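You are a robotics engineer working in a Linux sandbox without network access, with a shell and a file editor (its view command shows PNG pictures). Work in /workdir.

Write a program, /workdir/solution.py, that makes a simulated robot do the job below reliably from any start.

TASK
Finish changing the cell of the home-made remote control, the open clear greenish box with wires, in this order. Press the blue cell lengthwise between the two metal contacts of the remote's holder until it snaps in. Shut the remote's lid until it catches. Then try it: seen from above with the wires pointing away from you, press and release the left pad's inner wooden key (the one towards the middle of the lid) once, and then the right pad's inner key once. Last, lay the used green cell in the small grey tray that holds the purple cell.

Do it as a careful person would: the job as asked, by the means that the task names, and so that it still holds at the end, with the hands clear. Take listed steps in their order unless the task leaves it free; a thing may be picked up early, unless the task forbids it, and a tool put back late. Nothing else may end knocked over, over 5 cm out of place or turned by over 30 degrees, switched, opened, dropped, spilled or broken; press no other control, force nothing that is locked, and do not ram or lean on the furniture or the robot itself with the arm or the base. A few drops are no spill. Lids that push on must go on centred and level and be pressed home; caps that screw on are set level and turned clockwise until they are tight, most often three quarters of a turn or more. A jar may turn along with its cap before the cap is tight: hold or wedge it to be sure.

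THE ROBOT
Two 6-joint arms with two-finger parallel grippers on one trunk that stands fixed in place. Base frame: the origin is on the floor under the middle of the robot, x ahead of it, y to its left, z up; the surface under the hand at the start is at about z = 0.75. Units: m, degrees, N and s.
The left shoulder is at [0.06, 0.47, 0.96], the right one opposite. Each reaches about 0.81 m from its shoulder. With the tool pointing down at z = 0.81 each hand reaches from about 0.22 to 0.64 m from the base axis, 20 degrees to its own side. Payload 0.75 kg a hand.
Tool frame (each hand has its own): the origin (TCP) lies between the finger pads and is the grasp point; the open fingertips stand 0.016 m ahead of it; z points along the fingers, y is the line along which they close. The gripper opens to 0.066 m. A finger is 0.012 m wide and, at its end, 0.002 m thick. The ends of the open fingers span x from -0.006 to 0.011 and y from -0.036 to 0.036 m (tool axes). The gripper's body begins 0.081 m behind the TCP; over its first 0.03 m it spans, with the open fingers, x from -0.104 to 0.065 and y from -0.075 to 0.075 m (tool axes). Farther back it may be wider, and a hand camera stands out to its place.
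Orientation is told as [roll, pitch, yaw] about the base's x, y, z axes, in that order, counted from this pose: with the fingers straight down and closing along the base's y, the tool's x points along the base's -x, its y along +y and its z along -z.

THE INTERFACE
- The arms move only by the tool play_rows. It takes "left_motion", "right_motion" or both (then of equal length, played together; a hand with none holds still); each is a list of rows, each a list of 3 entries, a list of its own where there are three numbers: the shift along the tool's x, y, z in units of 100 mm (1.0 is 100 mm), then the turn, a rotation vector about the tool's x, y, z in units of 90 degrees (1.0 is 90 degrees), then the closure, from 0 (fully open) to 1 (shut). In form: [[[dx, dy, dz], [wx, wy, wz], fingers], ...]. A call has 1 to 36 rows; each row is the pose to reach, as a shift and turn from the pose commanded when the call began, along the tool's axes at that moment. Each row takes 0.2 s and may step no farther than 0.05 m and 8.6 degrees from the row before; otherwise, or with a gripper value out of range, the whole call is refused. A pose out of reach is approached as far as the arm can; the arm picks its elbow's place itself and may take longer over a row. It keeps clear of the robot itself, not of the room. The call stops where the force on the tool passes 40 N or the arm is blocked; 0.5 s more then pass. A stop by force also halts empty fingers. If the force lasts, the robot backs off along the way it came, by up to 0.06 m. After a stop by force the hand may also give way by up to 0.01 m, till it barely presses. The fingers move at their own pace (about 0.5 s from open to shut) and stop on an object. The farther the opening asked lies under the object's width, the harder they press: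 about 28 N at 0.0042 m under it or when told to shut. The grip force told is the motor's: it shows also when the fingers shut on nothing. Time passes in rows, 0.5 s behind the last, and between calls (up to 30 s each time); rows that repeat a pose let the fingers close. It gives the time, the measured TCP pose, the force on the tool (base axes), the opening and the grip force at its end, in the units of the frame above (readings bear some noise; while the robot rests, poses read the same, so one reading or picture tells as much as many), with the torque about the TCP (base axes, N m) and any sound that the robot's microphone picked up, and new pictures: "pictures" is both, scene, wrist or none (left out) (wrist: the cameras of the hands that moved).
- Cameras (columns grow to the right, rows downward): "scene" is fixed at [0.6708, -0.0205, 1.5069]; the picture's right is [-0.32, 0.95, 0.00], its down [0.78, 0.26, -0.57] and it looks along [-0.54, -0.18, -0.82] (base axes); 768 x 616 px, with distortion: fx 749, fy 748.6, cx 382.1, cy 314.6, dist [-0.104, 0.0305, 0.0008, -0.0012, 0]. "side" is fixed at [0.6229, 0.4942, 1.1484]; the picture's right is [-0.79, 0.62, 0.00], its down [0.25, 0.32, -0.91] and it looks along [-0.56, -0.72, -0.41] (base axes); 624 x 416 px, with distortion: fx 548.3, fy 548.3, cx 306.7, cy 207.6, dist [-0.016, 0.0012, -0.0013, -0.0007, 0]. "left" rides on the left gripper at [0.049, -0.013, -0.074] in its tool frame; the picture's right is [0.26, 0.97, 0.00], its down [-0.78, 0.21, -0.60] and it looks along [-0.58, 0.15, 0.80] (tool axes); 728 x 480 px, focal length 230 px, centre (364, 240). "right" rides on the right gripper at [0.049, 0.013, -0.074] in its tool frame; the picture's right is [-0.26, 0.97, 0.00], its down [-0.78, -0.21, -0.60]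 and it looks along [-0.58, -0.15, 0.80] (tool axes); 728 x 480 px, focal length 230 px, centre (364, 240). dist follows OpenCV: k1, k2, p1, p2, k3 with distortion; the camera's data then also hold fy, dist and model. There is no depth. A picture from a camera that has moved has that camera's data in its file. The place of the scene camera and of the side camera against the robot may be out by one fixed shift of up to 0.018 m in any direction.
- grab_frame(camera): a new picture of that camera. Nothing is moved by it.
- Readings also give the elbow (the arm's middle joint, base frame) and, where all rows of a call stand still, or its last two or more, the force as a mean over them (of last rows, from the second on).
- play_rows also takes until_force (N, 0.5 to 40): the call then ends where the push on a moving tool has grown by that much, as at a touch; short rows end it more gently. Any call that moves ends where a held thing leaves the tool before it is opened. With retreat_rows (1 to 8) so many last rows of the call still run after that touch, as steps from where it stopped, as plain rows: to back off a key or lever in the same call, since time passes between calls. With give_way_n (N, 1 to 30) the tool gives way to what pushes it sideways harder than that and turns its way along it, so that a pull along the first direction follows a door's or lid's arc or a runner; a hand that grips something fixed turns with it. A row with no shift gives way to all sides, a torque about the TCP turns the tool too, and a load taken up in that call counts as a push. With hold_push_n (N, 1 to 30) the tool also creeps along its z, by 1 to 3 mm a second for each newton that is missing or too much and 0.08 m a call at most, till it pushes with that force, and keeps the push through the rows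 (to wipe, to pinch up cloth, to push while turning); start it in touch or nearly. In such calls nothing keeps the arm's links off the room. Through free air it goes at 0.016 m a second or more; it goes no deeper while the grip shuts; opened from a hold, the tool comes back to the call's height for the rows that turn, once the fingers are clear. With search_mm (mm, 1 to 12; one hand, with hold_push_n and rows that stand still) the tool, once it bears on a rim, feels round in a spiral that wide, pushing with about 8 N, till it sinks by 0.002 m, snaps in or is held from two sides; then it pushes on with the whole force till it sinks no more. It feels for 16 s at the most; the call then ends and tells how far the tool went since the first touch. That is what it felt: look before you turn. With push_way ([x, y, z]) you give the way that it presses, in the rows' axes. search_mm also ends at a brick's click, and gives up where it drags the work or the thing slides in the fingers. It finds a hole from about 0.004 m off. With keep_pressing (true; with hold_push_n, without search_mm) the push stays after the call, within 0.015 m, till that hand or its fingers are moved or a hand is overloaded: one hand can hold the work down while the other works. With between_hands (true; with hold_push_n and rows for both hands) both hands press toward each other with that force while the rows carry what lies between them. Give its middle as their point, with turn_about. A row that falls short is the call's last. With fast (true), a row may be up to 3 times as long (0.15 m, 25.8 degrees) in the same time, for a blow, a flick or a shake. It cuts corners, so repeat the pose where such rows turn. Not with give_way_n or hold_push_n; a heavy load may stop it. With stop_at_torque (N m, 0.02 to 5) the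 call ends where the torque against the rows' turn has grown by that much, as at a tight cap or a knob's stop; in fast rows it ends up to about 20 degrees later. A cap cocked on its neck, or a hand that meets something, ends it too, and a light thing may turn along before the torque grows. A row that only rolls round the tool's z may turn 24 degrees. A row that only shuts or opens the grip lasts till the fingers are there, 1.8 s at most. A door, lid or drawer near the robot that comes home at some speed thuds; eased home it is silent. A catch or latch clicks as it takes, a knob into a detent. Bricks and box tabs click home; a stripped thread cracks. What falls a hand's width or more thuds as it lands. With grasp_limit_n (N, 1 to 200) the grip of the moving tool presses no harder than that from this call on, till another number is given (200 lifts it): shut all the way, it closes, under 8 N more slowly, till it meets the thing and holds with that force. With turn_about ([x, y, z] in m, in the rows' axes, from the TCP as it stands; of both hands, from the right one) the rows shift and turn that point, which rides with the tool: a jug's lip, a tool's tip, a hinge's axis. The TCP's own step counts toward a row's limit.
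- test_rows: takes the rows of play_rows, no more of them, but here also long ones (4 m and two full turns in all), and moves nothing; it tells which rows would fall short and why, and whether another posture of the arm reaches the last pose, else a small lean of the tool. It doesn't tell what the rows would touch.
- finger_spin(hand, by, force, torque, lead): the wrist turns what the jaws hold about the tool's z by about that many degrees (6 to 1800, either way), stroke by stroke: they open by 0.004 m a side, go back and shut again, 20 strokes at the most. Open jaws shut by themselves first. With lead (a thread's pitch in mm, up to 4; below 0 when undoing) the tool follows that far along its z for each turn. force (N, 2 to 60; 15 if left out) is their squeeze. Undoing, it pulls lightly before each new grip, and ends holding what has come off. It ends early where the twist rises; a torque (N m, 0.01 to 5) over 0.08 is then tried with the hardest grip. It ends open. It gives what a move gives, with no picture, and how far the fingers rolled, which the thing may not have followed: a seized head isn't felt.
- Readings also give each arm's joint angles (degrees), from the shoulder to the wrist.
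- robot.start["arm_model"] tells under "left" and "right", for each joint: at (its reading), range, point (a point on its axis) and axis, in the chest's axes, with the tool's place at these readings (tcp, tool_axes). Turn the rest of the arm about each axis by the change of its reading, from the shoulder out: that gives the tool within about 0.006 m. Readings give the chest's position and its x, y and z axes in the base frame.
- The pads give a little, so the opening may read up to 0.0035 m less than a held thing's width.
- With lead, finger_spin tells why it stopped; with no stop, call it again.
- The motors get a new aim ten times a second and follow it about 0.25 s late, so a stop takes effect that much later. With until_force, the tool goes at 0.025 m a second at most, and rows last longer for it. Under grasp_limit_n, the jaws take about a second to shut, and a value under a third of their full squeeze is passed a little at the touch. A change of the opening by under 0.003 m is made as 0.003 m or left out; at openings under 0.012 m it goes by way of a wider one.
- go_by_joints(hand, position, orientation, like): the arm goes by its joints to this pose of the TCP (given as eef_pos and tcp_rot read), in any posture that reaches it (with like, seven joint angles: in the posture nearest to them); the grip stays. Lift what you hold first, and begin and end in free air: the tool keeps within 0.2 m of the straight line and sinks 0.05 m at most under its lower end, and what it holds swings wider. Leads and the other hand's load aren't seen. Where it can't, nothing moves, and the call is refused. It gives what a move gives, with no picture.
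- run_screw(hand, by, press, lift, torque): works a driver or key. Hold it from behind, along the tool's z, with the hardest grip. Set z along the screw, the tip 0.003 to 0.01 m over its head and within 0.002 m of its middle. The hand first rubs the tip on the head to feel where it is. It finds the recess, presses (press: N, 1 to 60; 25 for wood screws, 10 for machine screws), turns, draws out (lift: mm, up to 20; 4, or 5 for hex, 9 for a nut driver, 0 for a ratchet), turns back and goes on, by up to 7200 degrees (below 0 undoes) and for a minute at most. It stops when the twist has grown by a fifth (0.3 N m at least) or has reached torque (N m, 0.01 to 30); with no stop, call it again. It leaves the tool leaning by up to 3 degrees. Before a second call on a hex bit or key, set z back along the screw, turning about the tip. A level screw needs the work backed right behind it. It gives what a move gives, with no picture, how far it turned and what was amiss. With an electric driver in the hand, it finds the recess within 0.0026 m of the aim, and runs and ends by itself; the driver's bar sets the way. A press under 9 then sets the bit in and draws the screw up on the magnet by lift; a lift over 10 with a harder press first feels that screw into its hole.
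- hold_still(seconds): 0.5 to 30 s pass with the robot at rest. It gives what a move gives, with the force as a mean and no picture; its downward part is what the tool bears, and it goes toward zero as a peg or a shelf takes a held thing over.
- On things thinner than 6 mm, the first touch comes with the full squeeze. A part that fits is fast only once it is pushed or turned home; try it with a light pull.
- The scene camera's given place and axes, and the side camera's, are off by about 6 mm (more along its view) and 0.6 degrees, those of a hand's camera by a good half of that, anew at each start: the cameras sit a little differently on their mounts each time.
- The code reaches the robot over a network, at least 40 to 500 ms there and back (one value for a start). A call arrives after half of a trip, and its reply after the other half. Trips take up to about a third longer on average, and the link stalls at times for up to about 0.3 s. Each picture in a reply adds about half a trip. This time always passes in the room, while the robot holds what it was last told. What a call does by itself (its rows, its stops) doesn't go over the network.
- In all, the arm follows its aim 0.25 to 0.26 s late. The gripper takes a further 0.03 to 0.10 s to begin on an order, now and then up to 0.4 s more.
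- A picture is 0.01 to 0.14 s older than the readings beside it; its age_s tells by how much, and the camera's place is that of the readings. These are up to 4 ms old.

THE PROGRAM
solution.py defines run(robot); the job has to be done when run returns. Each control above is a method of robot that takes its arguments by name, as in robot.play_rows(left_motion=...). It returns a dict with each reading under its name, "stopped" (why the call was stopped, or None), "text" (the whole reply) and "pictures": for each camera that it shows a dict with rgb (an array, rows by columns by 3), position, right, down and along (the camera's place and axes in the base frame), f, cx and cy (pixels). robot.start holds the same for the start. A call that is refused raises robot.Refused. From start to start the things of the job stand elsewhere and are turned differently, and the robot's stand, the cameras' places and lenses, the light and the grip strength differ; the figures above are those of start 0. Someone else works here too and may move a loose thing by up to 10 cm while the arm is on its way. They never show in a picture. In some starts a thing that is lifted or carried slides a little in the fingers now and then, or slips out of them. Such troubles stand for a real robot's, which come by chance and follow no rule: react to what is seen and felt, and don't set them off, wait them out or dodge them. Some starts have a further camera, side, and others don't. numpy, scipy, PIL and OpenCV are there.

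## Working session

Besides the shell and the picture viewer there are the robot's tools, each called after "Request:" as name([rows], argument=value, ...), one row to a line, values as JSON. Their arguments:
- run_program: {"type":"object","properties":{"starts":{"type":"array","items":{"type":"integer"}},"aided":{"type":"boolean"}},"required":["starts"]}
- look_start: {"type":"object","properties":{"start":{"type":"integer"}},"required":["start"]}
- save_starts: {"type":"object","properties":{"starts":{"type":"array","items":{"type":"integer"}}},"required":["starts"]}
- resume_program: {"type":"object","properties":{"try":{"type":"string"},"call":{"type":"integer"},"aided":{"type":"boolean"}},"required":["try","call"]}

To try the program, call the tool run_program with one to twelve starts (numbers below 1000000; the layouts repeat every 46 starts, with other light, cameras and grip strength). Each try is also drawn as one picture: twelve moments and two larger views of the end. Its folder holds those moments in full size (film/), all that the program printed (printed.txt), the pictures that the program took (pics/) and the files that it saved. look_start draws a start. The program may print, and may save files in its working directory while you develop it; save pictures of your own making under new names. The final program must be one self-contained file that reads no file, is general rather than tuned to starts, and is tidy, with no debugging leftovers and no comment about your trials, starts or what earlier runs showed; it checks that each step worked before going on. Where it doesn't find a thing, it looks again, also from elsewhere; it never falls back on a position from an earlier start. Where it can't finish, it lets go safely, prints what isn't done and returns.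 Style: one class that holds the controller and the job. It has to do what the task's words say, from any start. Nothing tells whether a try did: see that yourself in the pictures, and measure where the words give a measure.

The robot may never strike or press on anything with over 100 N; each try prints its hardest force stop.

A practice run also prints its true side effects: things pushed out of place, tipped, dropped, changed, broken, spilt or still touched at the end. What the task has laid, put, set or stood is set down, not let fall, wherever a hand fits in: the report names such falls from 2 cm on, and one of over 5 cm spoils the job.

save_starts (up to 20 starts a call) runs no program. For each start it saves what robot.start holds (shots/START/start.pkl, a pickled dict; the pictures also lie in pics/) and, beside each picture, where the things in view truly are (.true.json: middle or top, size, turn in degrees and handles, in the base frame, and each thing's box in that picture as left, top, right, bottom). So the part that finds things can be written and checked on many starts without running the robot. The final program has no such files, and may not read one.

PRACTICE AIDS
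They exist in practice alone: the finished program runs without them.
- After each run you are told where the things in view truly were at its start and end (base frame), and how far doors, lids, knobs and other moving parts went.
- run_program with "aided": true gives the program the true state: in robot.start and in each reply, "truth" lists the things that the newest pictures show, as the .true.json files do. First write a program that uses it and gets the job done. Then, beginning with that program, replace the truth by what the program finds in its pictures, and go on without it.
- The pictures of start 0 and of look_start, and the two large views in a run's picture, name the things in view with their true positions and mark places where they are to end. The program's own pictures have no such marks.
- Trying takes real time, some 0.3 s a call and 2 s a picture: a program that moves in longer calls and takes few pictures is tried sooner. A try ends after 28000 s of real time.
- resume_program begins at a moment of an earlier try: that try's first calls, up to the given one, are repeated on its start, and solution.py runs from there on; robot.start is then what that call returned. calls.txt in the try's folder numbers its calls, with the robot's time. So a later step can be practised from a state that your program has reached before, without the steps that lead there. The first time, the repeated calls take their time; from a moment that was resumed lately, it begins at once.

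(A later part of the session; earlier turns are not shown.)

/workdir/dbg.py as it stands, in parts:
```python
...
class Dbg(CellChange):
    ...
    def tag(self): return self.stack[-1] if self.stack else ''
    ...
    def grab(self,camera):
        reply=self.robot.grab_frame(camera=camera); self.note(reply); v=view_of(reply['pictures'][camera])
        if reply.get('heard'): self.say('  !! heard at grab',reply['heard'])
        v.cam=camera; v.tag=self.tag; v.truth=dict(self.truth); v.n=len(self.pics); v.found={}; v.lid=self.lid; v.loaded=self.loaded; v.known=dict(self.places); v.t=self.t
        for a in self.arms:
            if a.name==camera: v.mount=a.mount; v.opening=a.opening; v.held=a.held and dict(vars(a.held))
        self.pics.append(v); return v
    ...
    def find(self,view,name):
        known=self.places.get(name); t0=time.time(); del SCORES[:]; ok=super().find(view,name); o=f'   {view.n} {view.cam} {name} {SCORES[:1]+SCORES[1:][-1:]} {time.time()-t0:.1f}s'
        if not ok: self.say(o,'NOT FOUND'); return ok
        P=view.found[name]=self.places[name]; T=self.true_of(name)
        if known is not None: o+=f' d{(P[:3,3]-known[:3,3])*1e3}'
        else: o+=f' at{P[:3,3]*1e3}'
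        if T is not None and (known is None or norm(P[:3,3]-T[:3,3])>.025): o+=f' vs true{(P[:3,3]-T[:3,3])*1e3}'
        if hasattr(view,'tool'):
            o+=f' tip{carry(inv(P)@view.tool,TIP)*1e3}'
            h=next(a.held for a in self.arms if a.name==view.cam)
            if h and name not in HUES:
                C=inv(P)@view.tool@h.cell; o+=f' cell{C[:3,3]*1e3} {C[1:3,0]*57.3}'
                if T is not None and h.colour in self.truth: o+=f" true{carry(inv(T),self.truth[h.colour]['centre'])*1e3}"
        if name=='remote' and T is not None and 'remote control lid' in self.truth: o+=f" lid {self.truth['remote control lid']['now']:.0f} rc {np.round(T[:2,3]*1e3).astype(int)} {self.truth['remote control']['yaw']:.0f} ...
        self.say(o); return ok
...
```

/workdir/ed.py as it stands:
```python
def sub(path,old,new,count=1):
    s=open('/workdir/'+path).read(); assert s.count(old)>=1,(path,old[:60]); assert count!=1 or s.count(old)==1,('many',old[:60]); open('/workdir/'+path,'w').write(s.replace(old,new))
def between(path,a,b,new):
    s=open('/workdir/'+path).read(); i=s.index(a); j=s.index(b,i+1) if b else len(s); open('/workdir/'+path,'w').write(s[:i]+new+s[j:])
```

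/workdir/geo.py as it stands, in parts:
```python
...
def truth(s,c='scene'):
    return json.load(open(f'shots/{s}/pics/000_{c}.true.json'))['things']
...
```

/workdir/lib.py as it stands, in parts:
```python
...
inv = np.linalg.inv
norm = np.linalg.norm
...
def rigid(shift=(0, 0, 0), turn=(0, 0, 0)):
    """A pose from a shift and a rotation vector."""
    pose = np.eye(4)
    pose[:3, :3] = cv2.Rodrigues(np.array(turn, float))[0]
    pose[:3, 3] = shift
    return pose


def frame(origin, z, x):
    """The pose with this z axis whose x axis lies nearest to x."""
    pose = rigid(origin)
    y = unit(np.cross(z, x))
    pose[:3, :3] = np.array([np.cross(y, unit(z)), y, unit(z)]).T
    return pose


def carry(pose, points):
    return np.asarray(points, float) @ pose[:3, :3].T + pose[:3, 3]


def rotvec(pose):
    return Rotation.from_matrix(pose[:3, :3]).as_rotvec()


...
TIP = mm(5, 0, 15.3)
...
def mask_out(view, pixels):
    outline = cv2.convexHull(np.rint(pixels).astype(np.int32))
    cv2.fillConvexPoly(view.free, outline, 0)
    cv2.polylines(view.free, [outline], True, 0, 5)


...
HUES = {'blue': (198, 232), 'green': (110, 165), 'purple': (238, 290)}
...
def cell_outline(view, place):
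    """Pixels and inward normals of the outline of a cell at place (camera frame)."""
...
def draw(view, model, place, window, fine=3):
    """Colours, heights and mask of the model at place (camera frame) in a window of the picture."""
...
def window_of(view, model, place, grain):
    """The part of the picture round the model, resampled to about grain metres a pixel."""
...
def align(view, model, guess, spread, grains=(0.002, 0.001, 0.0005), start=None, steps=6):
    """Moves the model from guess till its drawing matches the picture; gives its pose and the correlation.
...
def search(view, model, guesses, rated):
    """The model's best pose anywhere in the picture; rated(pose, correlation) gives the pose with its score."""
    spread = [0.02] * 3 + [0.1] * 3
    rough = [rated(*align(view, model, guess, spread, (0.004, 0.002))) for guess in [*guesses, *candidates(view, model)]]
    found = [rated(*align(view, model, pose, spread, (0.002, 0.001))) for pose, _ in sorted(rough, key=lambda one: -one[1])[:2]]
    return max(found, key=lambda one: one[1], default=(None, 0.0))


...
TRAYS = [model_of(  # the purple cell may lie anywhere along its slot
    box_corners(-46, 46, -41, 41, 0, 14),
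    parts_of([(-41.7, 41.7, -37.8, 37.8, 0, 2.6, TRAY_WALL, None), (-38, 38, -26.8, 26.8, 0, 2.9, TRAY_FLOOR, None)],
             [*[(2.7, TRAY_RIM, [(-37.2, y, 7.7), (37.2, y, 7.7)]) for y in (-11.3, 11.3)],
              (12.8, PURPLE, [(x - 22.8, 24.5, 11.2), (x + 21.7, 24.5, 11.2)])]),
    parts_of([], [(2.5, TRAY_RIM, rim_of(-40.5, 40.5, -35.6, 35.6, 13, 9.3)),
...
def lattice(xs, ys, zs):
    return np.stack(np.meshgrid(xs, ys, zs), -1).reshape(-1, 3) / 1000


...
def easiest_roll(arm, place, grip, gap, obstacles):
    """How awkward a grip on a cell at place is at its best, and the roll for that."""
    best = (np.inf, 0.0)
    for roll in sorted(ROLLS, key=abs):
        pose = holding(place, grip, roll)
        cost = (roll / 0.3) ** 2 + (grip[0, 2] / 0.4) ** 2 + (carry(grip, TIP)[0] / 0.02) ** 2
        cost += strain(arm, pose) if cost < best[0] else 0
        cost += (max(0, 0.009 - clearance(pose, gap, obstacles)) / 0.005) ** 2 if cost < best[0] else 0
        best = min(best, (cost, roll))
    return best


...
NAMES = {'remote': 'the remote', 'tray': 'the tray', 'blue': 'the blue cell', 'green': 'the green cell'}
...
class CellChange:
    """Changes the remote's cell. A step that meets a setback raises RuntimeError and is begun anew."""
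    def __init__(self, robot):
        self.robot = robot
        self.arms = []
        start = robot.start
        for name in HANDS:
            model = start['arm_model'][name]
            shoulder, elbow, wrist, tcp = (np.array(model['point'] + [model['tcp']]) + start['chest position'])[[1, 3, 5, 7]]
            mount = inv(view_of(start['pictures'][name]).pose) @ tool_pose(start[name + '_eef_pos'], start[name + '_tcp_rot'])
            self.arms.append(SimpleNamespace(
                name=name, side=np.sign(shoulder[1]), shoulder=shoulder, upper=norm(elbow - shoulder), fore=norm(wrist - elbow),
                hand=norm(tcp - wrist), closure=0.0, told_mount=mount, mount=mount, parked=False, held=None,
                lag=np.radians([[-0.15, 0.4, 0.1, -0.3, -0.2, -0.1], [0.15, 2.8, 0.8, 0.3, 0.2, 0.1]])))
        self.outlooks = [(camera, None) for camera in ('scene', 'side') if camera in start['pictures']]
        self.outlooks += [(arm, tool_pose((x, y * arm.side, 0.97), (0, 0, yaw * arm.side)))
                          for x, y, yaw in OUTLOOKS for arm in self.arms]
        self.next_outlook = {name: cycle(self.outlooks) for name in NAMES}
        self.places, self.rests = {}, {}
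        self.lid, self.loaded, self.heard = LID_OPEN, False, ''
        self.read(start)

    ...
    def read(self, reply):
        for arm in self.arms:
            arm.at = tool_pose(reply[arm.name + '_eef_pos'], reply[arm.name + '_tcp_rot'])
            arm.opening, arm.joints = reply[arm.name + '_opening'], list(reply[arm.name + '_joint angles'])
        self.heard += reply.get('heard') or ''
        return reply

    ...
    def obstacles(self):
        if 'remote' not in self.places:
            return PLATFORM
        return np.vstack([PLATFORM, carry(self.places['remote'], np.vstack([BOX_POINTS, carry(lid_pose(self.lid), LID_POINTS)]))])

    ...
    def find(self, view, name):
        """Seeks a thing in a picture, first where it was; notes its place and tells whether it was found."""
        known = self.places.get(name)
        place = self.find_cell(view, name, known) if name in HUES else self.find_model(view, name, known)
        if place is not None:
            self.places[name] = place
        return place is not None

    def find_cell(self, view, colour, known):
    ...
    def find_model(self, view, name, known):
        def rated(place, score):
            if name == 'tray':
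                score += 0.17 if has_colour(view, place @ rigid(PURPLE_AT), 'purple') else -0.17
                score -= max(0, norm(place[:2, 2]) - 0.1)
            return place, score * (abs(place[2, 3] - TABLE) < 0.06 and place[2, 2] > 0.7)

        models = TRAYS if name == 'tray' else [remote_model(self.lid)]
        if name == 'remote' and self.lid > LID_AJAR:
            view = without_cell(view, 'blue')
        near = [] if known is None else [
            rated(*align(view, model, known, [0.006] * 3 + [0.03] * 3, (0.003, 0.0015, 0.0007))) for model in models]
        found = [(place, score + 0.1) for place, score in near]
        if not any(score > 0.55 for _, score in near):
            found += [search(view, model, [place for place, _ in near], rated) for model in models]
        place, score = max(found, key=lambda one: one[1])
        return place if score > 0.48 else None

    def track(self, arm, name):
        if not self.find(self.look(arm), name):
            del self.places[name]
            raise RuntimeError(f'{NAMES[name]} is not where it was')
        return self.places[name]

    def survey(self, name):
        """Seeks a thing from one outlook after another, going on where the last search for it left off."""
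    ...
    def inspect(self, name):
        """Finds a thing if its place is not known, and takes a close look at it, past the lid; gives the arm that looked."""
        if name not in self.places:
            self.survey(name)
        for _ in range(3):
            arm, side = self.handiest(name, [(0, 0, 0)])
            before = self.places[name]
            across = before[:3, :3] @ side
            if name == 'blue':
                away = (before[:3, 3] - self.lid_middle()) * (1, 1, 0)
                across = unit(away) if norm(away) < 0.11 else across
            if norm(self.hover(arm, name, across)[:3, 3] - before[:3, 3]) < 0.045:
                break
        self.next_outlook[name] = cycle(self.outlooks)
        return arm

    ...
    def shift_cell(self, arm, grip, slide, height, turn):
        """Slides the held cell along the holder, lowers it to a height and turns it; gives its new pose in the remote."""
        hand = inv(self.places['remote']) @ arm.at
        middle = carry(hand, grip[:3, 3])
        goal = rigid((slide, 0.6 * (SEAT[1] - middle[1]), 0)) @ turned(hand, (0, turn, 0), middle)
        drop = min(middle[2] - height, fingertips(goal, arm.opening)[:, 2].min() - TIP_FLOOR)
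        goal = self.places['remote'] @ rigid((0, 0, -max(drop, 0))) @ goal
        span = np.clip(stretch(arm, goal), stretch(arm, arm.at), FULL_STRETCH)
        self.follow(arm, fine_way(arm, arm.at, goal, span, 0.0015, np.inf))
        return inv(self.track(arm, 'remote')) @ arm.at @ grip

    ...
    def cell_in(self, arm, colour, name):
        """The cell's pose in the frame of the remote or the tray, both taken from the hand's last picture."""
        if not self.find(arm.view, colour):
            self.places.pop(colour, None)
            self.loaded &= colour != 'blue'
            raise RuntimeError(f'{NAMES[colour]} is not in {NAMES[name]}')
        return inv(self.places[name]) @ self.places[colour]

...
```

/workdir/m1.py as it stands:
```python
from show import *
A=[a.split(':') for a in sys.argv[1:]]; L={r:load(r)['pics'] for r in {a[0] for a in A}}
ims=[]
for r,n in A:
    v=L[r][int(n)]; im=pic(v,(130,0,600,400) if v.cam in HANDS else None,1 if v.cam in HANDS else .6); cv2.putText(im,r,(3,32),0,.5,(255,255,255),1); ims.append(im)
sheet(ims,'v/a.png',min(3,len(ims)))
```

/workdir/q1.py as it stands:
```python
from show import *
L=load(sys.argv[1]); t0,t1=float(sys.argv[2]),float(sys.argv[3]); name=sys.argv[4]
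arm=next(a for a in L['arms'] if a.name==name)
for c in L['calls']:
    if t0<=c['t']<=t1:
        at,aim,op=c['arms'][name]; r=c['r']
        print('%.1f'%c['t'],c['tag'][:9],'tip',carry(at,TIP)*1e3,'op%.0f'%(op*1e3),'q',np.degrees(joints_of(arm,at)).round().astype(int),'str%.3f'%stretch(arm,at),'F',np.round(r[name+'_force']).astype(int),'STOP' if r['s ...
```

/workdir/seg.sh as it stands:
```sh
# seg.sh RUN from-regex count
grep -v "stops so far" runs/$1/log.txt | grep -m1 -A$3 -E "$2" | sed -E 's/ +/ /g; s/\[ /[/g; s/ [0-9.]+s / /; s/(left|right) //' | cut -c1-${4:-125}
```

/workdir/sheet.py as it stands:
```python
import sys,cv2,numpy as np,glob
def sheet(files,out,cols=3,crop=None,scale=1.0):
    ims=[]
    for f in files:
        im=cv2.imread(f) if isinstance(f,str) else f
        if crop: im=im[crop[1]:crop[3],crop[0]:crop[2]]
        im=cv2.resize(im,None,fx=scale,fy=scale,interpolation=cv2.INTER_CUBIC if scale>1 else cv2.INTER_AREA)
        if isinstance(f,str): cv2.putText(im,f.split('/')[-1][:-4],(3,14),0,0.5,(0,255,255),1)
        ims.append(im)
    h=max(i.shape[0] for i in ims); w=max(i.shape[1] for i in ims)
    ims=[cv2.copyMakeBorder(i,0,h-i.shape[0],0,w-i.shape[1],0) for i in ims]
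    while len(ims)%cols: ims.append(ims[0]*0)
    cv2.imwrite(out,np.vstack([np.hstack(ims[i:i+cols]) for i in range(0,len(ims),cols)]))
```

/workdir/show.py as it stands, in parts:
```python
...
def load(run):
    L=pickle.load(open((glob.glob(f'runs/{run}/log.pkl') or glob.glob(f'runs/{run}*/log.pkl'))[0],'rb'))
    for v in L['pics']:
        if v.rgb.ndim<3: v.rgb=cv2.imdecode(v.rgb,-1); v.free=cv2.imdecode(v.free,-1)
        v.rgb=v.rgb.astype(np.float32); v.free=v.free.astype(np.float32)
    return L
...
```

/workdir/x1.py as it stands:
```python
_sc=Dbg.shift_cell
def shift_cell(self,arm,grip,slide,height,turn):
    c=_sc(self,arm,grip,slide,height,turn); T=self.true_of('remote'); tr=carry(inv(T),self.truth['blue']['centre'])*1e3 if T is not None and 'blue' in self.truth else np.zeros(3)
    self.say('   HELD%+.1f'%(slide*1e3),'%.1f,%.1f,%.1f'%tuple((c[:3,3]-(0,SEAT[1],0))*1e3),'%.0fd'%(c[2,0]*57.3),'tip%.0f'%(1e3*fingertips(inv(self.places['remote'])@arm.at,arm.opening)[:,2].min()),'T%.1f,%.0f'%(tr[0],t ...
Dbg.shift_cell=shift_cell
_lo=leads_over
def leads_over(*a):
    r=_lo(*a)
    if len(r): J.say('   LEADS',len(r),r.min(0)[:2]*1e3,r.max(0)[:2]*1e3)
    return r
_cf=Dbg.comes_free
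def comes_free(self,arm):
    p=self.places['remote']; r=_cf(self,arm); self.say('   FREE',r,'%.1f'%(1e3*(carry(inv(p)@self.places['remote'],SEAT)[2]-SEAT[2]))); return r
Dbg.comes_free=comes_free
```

View /workdir/v/a.png

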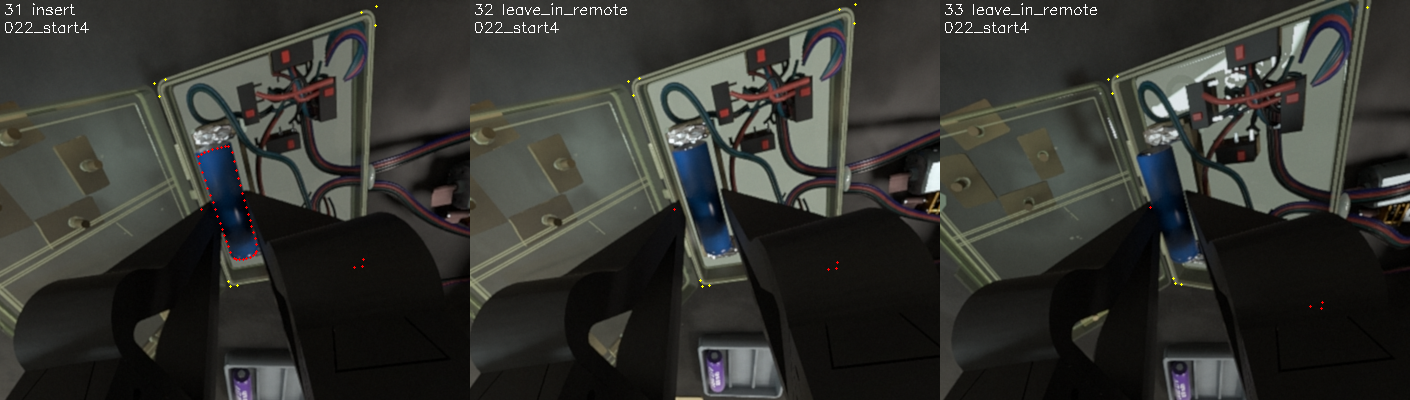

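```bash
cd /workdir; for s in 021_start3 021_start4 022_start4 022_start17 022_start5 022_start12; do echo $s; grep -v "stops so" runs/$s/log.txt | grep -m1 -A9 "pick blue" | grep -E "plan|held" | sed -E 's/ +/ /g' | cut -c1-110;  grep -v "stops so" runs/$s/log.txt | grep -m1 -B1 " held " | head -1 | sed -E 's/ +/ /g' | cut -c1-110; done; ./seg.sh 022_start25 "pick blue" 200 150 | grep -vE "move|groove|inspect|uncover|find_plus" | grep -E "held|SETBACK|!!|plan|insert|set_down|lower" | cut -c1-130 | head -48
```

```text
021_start3
 plan left total 1.2 here 0.3 side 1.0 off 1 pitch 12 roll 0
 held 13 [0.99] 0.0128 [-0.5 -0.3 -6.2] 11.6 taken [-0.7 -0. -6. ] 11.6
 move left 74.1 4 err [ 0.5 -0. -7.7] str 0.932 lean 12
021_start4
 plan right total 0.4 here 0.0 side 1.0 off 0 pitch 0 roll 0
 held 12 [0.93] 0.0124 [ 4.2 0.2 -7.2] 0.6 taken [ 3.9 -0. -6.5] 1.1
 11 right blue [0.91] 0.0s d[ 0.4 -1.9 1.9] tip[-3.7 -0.1 -6.5]
022_start4
 plan right total 0.4 here 0.0 side -1.0 off 0 pitch 0 roll 0
 held 12 [0.82] 0.0124 [ 1.6 -0. -6.2] -2.4 taken [ 0.9 0. -4.5] -1.2
 move right 54.2 4 err [1.4 0.5 3.6] str 0.543 lean 4
022_start17
 plan right total 1.0 here 0.0 side 1.0 off 0 pitch 4 roll 0
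 held 12 [0.82] 0.0126 [ 0.5 -0.2 -5.8] 3.0 taken [ 0.8 0. -4.9] 2.4
 11 right blue [0.77] 0.0s d[-0.5 0.1 1. ] tip[-0.6 2.9 -5. ]
022_start5
 plan right total 0.4 here 0.0 side 1.0 off 0 pitch 0 roll 0
 held 12 [0.93] 0.0125 [ 2.5 0.2 -6.6] 0.4 taken [ 2.5 0. -6. ] 0.2
 11 right blue [0.88] 0.0s d[ 0.5 -0.7 0.4] tip[-2.5 1.1 -6. ]
022_start12
 plan right total 0.5 here 0.1 side 1.0 off 0 pitch 0 roll 5
 held 18 [0.83] 0.0126 [ 1.4 0.2 -5.4] 2.1 taken [ 1.6 0. -5.1] 1.1
 17 right blue [0.95] 0.0s d[-0.8 -1.2 0.9] tip[-1.5 2.8 -5. ]
 plan total 0.1 here 0.0 side -1.0 off 0 pitch 0 roll 0
 held 13 [0.67, 0.71] 0.0126 [-1.1 -0.3 -4.6] -3.3 taken [-1.1 -0.3 -4.6] -3.3
set_down t=58/49
 plan total 2.9 here 0.9 side -1.0 off -8 pitch 20 roll 0
 held 20 [0.5, 0.53] 0.0116 [-7.8 -0.6 1.2] 22.1 taken [-7.1 -0. -1.5] 18.6
insert t=90/76
 lower remote t=90/76
SETBACK 93.7 RuntimeError('the blue cell has slid in the fingers')
 set_down t=94/79
 !! 98.3 stopped in row 5 (hand): the held thing left the tool; the commanded pose is now the measured one {'stopped in row 5 (lef
 plan total 6.0 here 1.6 side 1.0 off -8 pitch 27 roll 5
 !! 194.7 stopped in row 6 (hand): the held thing left the tool; the commanded pose is now the measured one {'stopped in row 6 (le
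SETBACK 195.5 RuntimeError('the arm was stopped (stopped in row 6 (left hand): the held thing left the tool; the commanded pose is
 plan total 5.8 here 1.6 side 1.0 off -8 pitch 27 roll 0
SETBACK 219.4 RuntimeError('the blue cell has slid in the fingers')
 set_down t=219/188
 plan total 5.8 here 1.5 side 1.0 off -8 pitch 27 roll 0
 held 57 [1.0] 0.0126 [9.9 -0.2 0.6] 27.4 taken [9.4 0. 0.5] 26.4
insert t=264/221
 lower remote t=264/221
SETBACK 271.8 RuntimeError('the remote is not where it was')
 set_down t=272/232
 !! 280.7 None {'heard': 'click, click'}
 !! 282.1 None {'heard': 'click, click'}
 plan total 5.2 here 4.6 side -1.0 off 1 pitch 16 roll 0
 held 76 [1.0] 0.0126 [1.3 -0.4 -4.4] 14.4 taken [-0.7 -0. -3.5] 15.0
 held 77 [1.0] 0.0126 [1.2 -0.3 -4. ] 13.8 taken [-0.7 -0. -3.5] 15.0
insert t=341/314
 lower remote t=341/314
 held 80 [0.59, 0.59] 0.0126 [-3.4 -0.1 -1.7] 15.4 taken [-0.7 -0. -3.5] 15.0
 held 81 [0.65, 0.73] 0.0126 [-3. 0.1 -1.1] 16.7 taken [-3. 0.1 -1.1] 16.7
 held 83 [0.59, 0.73] 0.0126 [-4.1 0.2 -0.4] 18.1 taken [-4.1 0.2 -0.4] 18.1
 !! 375.7 None {'heard': 'snap'}
 !! 399.9 stopped in row 3 (hand): the held thing left the tool; the commanded pose is now the measured one {'stopped in row 3 (le
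```

```bash
cd /workdir; grep -v "stops so" runs/022_start25/log.txt | sed -n '/^set_down t=58/,/held 57/p' | sed -E 's/ +/ /g; s/\[ /[/g; s/ [0-9.]+s / /; s/(left|right) //' | cut -c1-100 | head -90
```

```text
(no output)
```

```bash
cd /workdir; grep -v "stops so" runs/022_start25/log.txt | sed -n '/set_down.* t=58/,/held 57/p' | sed -E 's/ +/ /g; s/\[ /[/g; s/ [0-9.]+s / /; s/(left|right) //' | grep -vE "groove|inspect|uncover|find_plus|remote \[" | cut -c1-90 | head -70;  python m1.py 022_start25:18 022_start25:19 022_start25:20
```

```text
set_down t=58/49
 move 64.4 4 err [-1.2 -1. -2.8] str 0.940 lean 6
 let_go 0.023 t=66/57
 move 69.4 2 err [-1. -1.3 -7.5] str 0.939 lean 6
 move 71.0 4 err [-1.8 -0.9 -4.4] str 0.936 lean 5
pick blue t=71/60
 plan total 2.9 here 0.9 side -1.0 off -8 pitch 20 roll 0
 move 77.4 18 err [-1.5 -0.9 7. ] str 0.566 lean 0
 16 blue [1.0] d[-0.5 -2.1 -1.1] tip[-12.5 -0.6 98.9]
 17 blue [1.0] d[-4.3 -2.8 -1.2] tip[-9.6 4.4 46.8]
 18 blue [1.0] d[-3.4 -2.1 -0.3] tip[-7.3 3.4 17.2]
 19 blue [0.89] d[-2. -1.5 -0.7] tip[-6.2 1.7 -3.7]
 move 90.5 4 err [-0.4 2. -7.4] str 0.868 lean 17
 held 20 [0.5, 0.53] 0.0116 [-7.8 -0.6 1.2] 22.1 taken [-7.1 -0. -1.5] 18.6
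insert t=90/76
 lower remote t=90/76
 move 91.6 1 err [-0.1 1.7 -5. ] str 0.866 lean 16
SETBACK 93.7 RuntimeError('the blue cell has slid in the fingers')
recover t=94/79
 set_down t=94/79
 !! 98.3 stopped in row 5 (hand): the held thing left the tool; the commanded pose is now 
recover t=99/84
 move 115.9 24 err [-0.3 -0.2 6.3] str 0.566 lean 0
 move 119.8 15 err [-0.9 -0.8 -4.1] str 0.947 lean 3
 24 blue [0.0, 1.0] d[75.4 45.2 3. ] tip[-7.1 -102.9 92.6]
 move 123.4 12 err [-0.6 -0.3 3.5] str 0.566 lean 0
 25 blue [0.67, 0.26] d[9.5 -4.5 -5.4] tip[-29.5 -9.7 101.1]
 move 136.3 29 err [-1.1 1.7 -4.5] str 0.962 lean 21
 move 146.9 9 err [-0.1 0.7 -4.5] str 0.926 lean 21
 31 blue [1.0] d[-1.8 1.4 1.9] tip[-8.3 -10.6 100.4]
 move 164.0 4 err [-0. -3. 2.7] str 0.961 lean 22
 move 173.0 9 err [-0.7 0.3 -3.3] str 0.915 lean 24
 37 blue [1.0] d[-1.2 0.1 3.6] tip[-4.1 -12.8 98.3]
pick blue t=180/158
 plan total 6.0 here 1.6 side 1.0 off -8 pitch 27 roll 5
 38 blue [0.36, 0.76] d[-9.5 -5.4 0.5] tip[-10.8 0.8 95. ]
 move 187.6 7 err [0.9 -2.5 3.4] str 0.821 lean 29
 39 blue [1.0] d[-4.9 -3.7 -0.4] tip[-8.1 0.9 49. ]
 40 blue [1.0] d[-3.7 -2.6 -0.7] tip[-9.6 2.4 15.9]
 41 blue [1.0] d[-2.5 -1.7 0.1] tip[-8.6 2.6 -3.1]
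 !! 194.7 stopped in row 6 (hand): the held thing left the tool; the commanded pose is now
SETBACK 195.5 RuntimeError('the arm was stopped (stopped in row 6 (left hand): the held th
recover t=196/169
 move 200.2 6 err [-1.9 0. -3.2] str 0.948 lean 37
 43 blue [0.0, 0.41] d[15.9 21.9 3.9] tip[8.6 -39.4 91.7]
pick blue t=204/177
 plan total 5.8 here 1.6 side 1.0 off -8 pitch 27 roll 0
 44 blue [1.0] d[-9.6 0.3 -4.6] tip[-6.7 7.9 99. ]
 45 blue [1.0] d[-5.4 -4.6 -2.7] tip[-10.3 6.1 48.3]
 46 blue [1.0] d[-3.7 -3. 0.1] tip[-8.7 4.5 16.4]
 47 blue [1.0] d[-1.8 -1.4 0. ] tip[-9.8 2. -4. ]
SETBACK 219.4 RuntimeError('the blue cell has slid in the fingers')
recover t=219/188
 set_down t=219/188
 move 222.3 3 err [1.3 -0.7 2.9] str 0.814 lean 27
 let_go 0.023 t=224/193
 move 232.9 6 err [-0.6 -0.2 -4.5] str 0.948 lean 36
 move 238.2 20 err [0.3 0.5 6.3] str 0.566 lean 0
 move 242.5 17 err [-2.5 1.1 -3.2] str 0.947 lean 21
 51 blue [0.0, 0.8] d[11.7 10.3 14. ] tip[-4.8 -30.5 91.8]
 52 blue [1.0] d[1.3 -0.6 0.5] tip[6.9 -13.2 92.7]
pick blue t=246/207
 plan total 5.8 here 1.5 side 1.0 off -8 pitch 27 roll 0
 53 blue [1.0] d[-2.8 -4.8 -4.2] tip[-14. 5.1 99.1]
 54 blue [1.0] d[-5. -3.6 -1.6] tip[-10.7 4.9 46. ]
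 55 blue [1.0] d[-3.3 -2.8 -0.7] tip[-8.4 4.5 17.1]
 56 blue [1.0] d[-2.2 -1.7 0.4] tip[-8.6 2.1 -3.9]
 move 264.0 4 err [-1. 0.5 -4.5] str 0.798 lean 27
 held 57 [1.0] 0.0126 [9.9 -0.2 0.6] 27.4 taken [9.4 0. 0.5] 26.4
```

View /workdir/v/a.png

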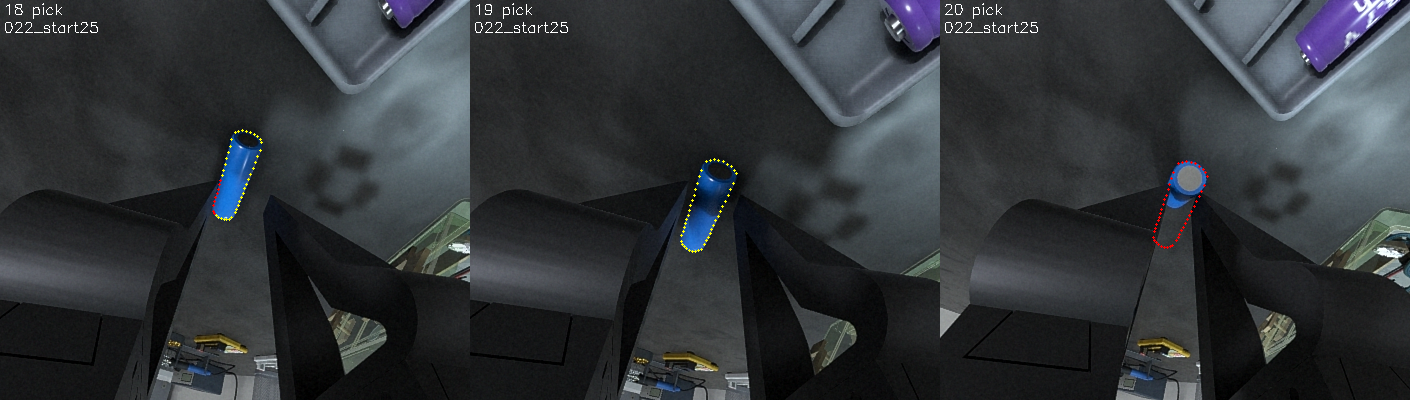

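```bash
cd /workdir; grep -v "stops so" runs/022_start25/log.txt | sed -n '/held 57/,/held 76/p' | sed -E 's/ +/ /g; s/\[ /[/g; s/ [0-9.]+s / /; s/(left|right) //' | cut -c1-130 | head -22; python q1.py 022_start25 262 286 left | cut -c1-90; python m1.py 022_start25:57 022_start25:58 022_start25:59 022_start25:60 022_start25:61 022_start25:62
```

```text
 held 57 [1.0] 0.0126 [9.9 -0.2 0.6] 27.4 taken [9.4 0. 0.5] 26.4
insert t=264/221
 lower remote t=264/221
 move 266.2 6 err [-0.9 1.3 -2.5] str 0.822 lean 28
 61 remote [-0.04, 0.13] NOT FOUND
SETBACK 271.8 RuntimeError('the remote is not where it was')
recover t=272/232
 set_down t=272/232
 move 275.4 6 err [-1. 0.7 -3.4] str 0.834 lean 31
 !! 280.7 None {'heard': 'click, click'}
 let_go 0.023 t=281/251
 !! 282.1 None {'heard': 'click, click'}
inspect remote t=287/261
 survey remote t=287/261
 move 292.0 20 err [-0.2 0.9 6.8] str 0.566 lean 0
 64 scene remote [0.89, 0.85] at[549. 59.2 768.9] vs true[14. 0.2 18.9] lid 125 rc [535 59] -62
 65 remote [0.86] d[-9.2 -1.7 -18.4] tip[13.3 27.1 99.8] lid 125 rc [535 59] -62
uncover_cell t=299/269
 inspect blue t=299/269
 66 blue [0.07, 1.0] d[26.8 20.7 15.7] tip[-6.6 -46.2 79. ]
find_plus_end t=304/271
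 groove 66 axis [0.5 -0.9] 0.20
262.2 pick tip [469.5  37.8 750.4] op13 q [ -43  -32   68  -21   30 -140] str0.827 F [-11 
264.0 pick tip [460.7  55.8 783.4] op13 q [ -42  -38   74  -21   32 -140] str0.799 F [ 13 
266.2 lower tip [473.2  58.9 871.1] op13 q [ -40  -46   70  -17   42 -143] str0.821 F [ 0 
268.6 lower tip [574.7  61.2 875.4] op13 q [ -32  -35   54  -30   40 -116] str0.892 F [-19
270.7 lower tip [600.8  62.4 801.9] op13 q [-30 -24  50 -40  34 -99] str0.907 F [-18  10  
271.8 lower tip [604.   61.4 787.1] op13 q [-30 -22  49 -42  33 -97] str0.910 F [-18   8  
275.4 set_down tip [498.7  45.5 784.2] op13 q [ -39  -34   67  -26   31 -130] str0.834 F [
276.8 set_down tip [466.9  39.  788.8] op13 q [ -43  -37   70  -20   32 -142] str0.819 F [
278.7 set_down tip [465.8  37.6 763.7] op13 q [ -43  -34   70  -22   30 -140] str0.818 F [
280.7 set_down tip [466.9  36.  754.1] op13 q [ -43  -33   70  -23   28 -138] str0.818 F [
282.1 let_go tip [466.2  33.1 754.5] op22 q [ -43  -32   70  -24   28 -137] str0.819 F [-1
283.6 let_go tip [465.9  36.7 760.9] op22 q [ -43  -34   71  -24   28 -137] str0.815 F [ 1
285.2 let_go tip [457.4  56.5 799.8] op22 q [ -42  -41   77  -23   30 -136] str0.785 F [ 1
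```

View /workdir/v/a.png

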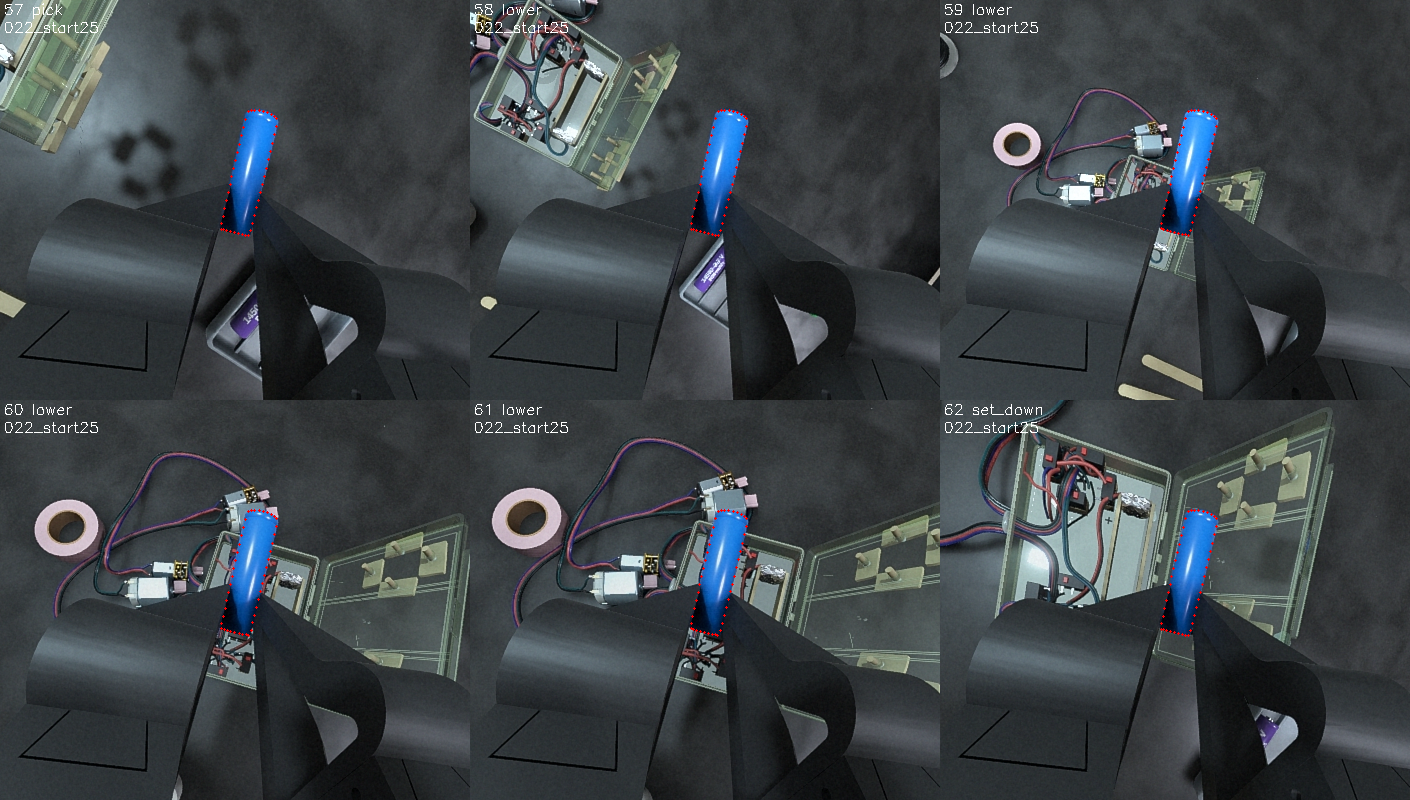

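```bash
cd /workdir
python - <<'E'
from ed import *
J='src/60_job.py'
sub(J,"self.places, self.rests = {}, {}","self.places, self.rests, self.missing = {}, {}, set(NAMES)")
sub(J,"""        known = self.places.get(name)
        place = self.find_cell(view, name, known) if name in HUES else self.find_model(view, name, known)
        if place is not None:
            self.places[name] = place
        return place is not None
""","""        known = None if name in self.missing else self.places[name]
        place = self.find_cell(view, name, known) if name in HUES else self.find_model(view, name, known)
        if place is not None:
            self.places[name] = place
            self.missing.discard(name)
        return place is not None
""")
sub(J,"            del self.places[name]\n","            self.missing.add(name)\n")
sub(J,"        if name not in self.places:\n            self.survey(name)","        if name in self.missing:\n            self.survey(name)")
sub(J,"            self.places.pop(colour, None)\n","            self.missing.add(colour)\n")
sub(J,"        if 'remote' not in self.places:\n            self.inspect('remote')","        if 'remote' in self.missing:\n            self.inspect('remote')")
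sub(J,"""            found += [search(view, model, [place for place, _ in near], rated) for model in models]
""","""            guesses = [] if known is None else [rigid(shift) @ known for shift in lattice([-16, 0, 16], [-16, 0, 16], [0])]
            found += [search(view, model, guesses, rated) for model in models]
""")
sub(J,"""        goal = self.places['remote'] @ rigid((0, 0, -max(drop, 0))) @ goal""","""        goal = self.places['remote'] @ rigid((0, 0, -drop)) @ goal""")
sub('src/50_plan.py',"(carry(grip, TIP)[0] / 0.02) ** 2","(carry(grip, TIP)[0] / 0.012) ** 2")
sub('dbg.py',"known=self.places.get(name); t0","known=None if name in self.missing else self.places[name]; t0")
sub('dbg.py',"v.known=dict(self.places)","v.known={k:p for k,p in self.places.items() if k not in self.missing}")
E
./build.sh dbg.py x1.py
cat > nf.py <<'E'
from show import *
import lib,glob,re,time
for f in sorted(glob.glob('runs/0[12][0-9]_*/log.txt')):
    if int(f[5:8])<17: continue
    ns=[(int(m[1]),m[2]) for m in re.finditer(r'(\d+) (?:left|right) (remote|tray) .*NOT FOUND',open(f).read())]
    if not ns: continue
    P=load(f[5:-8])['pics']; o=[]
    for n,name in ns:
        v=P[n]
        if name not in v.known or v.tag=='survey': continue
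        if hasattr(v,'inhand'): mask_out(v,cell_outline(v,inv(v.pose)@v.tool@v.inhand)[0])
        t=v.truth[{'remote':'remote control','tray':'cell tray'}[name]]; t0=time.time()
        R=lib.CellChange.find_model(SimpleNamespace(lid=v.lid),v,name,v.known[name])
        o.append(f'{n} {v.tag[:6]} known-true{((v.known[name][:3,3]-t["centre"])*1e3+(0,0,9)).round()} '+('NONE' if R is None else f'OK{((R[:3,3]-t["centre"])*1e3+(0,0,9)).round()}')+' %.1fs'%(time.time()-t0))
    if o: print(f[5:-8],' | '.join(o))
E
python nf.py | sed -E 's/ +/ /g'; grep -v "stops so" runs/022_start25/log.txt | grep -B16 "did not settle at the tray" | sed -E 's/ +/ /g; s/\[ /[/g; s/ [0-9.]+s / /; s/(left|right) //' | cut -c1-130
```

```text
017_start1 28 known-true[ 9. -29. -51.] NONE 1.1s | 39 inspec known-true[ -36. 15. -121.] NONE 1.1s | 50 inspec known-true[ -33. 18. -113.] NONE 1.1s | 61 inspec known-true[ -6. -45. -83.] NONE 1.1s
019_start1 45 known-true[-0. 4. -1.] NONE 0.7s
019_start25 115 known-true[ 1. -20. -64.] NONE 1.2s
019_start31 15 inspec known-true[-28. -36. -93.] NONE 1.2s
020_start25 44 known-true[-1. -8. 1.] OK[-4. -6. -3.] 0.8s
020_start30 58 pull_l known-true[51. 13. 18.] NONE 3.1s | 74 lower known-true[ 2. 15. 6.] OK[-5. 3. 11.] 3.2s
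020_start36 27 lower known-true[-74. -29. -6.] NONE 1.2s | 50 inspec known-true[138. 411. -11.] NONE 1.2s
021_start4 36 known-true[ 6. 20. -46.] NONE 1.2s | 47 inspec known-true[362. 691. -9.] NONE 1.2s | 58 inspec known-true[362. 691. -9.] NONE 1.2s | 69 inspec known-true[362. 691. -9.] NONE 1.2s | 90 inspec known-true[362. 691. -8.] NONE 1.2s
022_start25 61 lower known-true[-1. -6. 0.] OK[-15. -9. -10.] 1.1s
022_start4 35 leave_ known-true[ 8. 7. -21.] OK[-3. -4. 2.] 1.2s | 37 known-true[ 10. -26. -53.] NONE 1.2s | 42 inspec known-true[ 298. 522. -244.] NONE 1.2s
 116 green [1.0] d[1.5 0. -5.5] tip[0.7 -2.2 101.5]
 117 green [1.0] d[-7.3 -1.8 -1.1] tip[5.8 6.1 45.6]
 118 green [0.95] d[-3.9 -2.2 0.9] tip[1.9 4.2 13.4]
 119 green [0.88] d[-1.4 -1.6 -0. ] tip[0.5 1.1 -5. ]
 held 120 [0.92] 0.0126 [1.8 -0.2 -5.9] -2.6 taken [0.4 -0. -5. ] 0.8
lower tray t=484/471
 122 tray [0.28, 0.76] d[-8.8 -3.5 -2.9] tip[-2.8 13.3 34.5] cell[-3.1 14.1 39.5] [1.8 1.1] true[-7. 9. 46.]
 123 tray [0.3, 0.51] d[5.2 -10.9 -5.9] tip[-6.7 -14.7 26.9] cell[-6.7 -16.1 31.8] [3. -3.2] true[-10. -3. 26.]
 124 tray [0.06, 0.79] d[-6. 12.5 3.6] tip[11. 12.4 28.5] cell[10.4 13.5 33.7] [-2. 4.1] true[7. 10. 39.]
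 125 tray [0.41, 0.57] d[-0.7 1.3 3.1] tip[4. -1.8 31.9] cell[3.8 -1.8 37.1] [1.4 -1.8] true[-10. -6. 37.]
 126 tray [0.21, 0.35] d[6.9 -12.5 -10.1] tip[-9.1 -15.6 30.3] cell[-9.2 -16.8 35.2] [1.4 -1.8] true[-12. -3. 27.]
 127 tray [0.12, 0.79] d[-6.6 10.9 6.9] tip[9.1 11.4 26.1] cell[8.5 12.4 31.3] [-2.5 3.3] true[5. 10. 36.]
 128 tray [0.33, 0.52] d[6.9 -10.6 -6.8] tip[-6.7 -13.9 27.2] cell[-6.7 -15.1 32.2] [2.6 -2.3] true[-9. -2. 24.]
 129 tray [0.11, 0.53] d[-6.5 10.1 6.6] tip[10.6 10.4 27.1] cell[9.1 10.9 31.3] [-1.8 3.2] true[7. 9. 35.]
 130 tray [0.38, 0.54] d[-2.8 -8.6 6.5] tip[-3.7 0.4 16.1] cell[-4.4 0.4 20.3] [0.7 -6.9] true[-7. -2. 23.]
 131 tray [0.51, 0.6] d[-4.2 -2.8 0.1] tip[-1.3 3.1 8.9] cell[-2.4 2.8 13.1] [0.1 -1.5] true[-4. 2. 17.]
SETBACK 535.6 RuntimeError('the hand did not settle at the tray')
```

```bash
cd /workdir; python m1.py 022_start25:122 022_start25:123 022_start25:126
```

```text
(no output)
```

View /workdir/v/a.png

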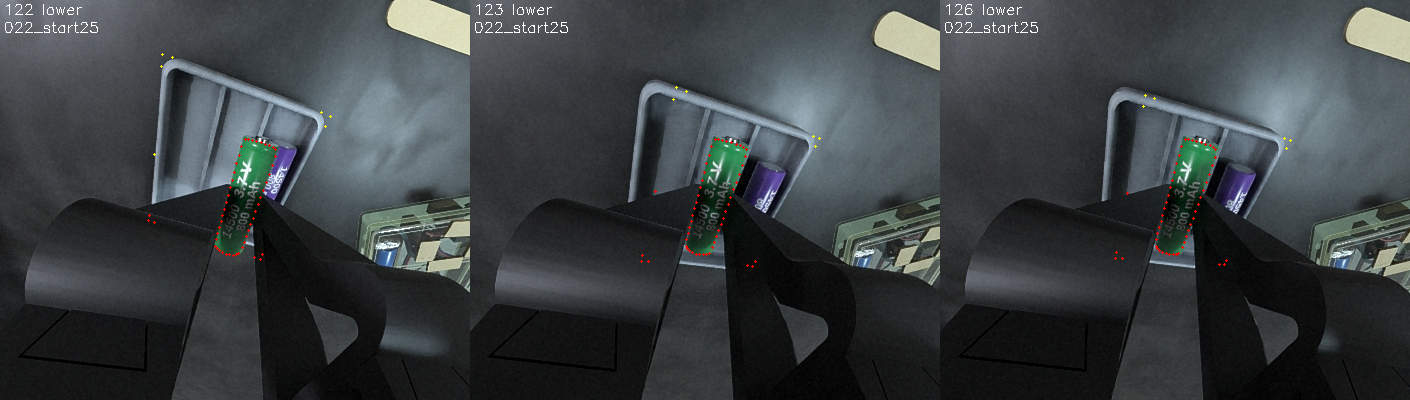

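```bash
cd /workdir; cat > tr2.py <<'E'
from show import *
L=load('022_start25'); ims=[]
for n in (123,):
    v=L['pics'][n]; mask_out(v,cell_outline(v,inv(v.pose)@v.tool@v.inhand)[0]); K=v.known['tray']; K=frame(K[:3,3],(0,0,1),K[:3,0]); res=[]
    for k,M in enumerate(TRAYS):
        for sh in lattice([-10,0,10],[-10,0,10],[-8,0,8]):
            P,s=align(v,M,rigid(sh)@K,[.02]*3+[.1]*3,(.004,.002,.001)); res.append((s,k,P))
    res.sort(key=lambda r:-r[0]); seen=[]
    for s,k,P in res:
        if any(k==k2 and norm(P[:3,3]-Q[:3,3])<.003 for k2,Q in seen): continue
        seen.append((k,P)); C=inv(P)@v.tool@v.inhand
        print('%.2f'%s,k,(P[:3,3]-K[:3,3])*1e3,np.degrees(rotvec(inv(K)@P)),'cell',C[:3,3]*1e3)
        if len(seen)<3:
            w=window_of(v,TRAYS[k],inv(v.pose)@P,.0004); rgb,_,m=draw(v,TRAYS[k],inv(v.pose)@P,w)
            ims+=[cv2.resize((x*(.4+.6*(m*w.free)[...,None])).clip(0,255).astype(np.uint8)[...,::-1],(380,380)) for x in (w.rgb,rgb)]
        if len(seen)>5: break
    t=v.truth['cell tray']; print('true',carry(inv(rigid([*t['centre'][:2],t['foot_top_z'][0]],[0,0,np.radians(t['yaw'])])),v.truth['green']['centre'])*1e3, v.truth['purple']['centre'],t['centre'])
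sheet(ims,'v/a.png',4)
E
python tr2.py
```

```text
0.72 0 [-4.  -8.7  1.3] [ 9.2 -0.5 -1.4] cell [-7.2 -1.4 25.3]
0.61 2 [-4.  -8.1  1.4] [ 7.8  1.5 -1. ] cell [-7.4 -2.  25. ]
0.59 1 [-4.6 -9.1  4.4] [ 7.1 -3.2 -1.6] cell [-6.6 -2.1 22.5]
0.56 1 [-5.7 -9.6 -3. ] [-0.2 -3.9 -1.9] cell [-6.4 -4.  29.5]
0.48 2 [-3.  -2.6  3.2] [11.8 -7.9 -0.4] cell [ 2.  -1.1 23.5]
0.43 0 [-3.7 -4.5  2.4] [11.  -4.5 -2.4] cell [-1.2 -0.8 24.4]
true [-10.  -3.  26.] [0.414, 0.1, 0.761] [0.39, 0.1, 0.757]
```

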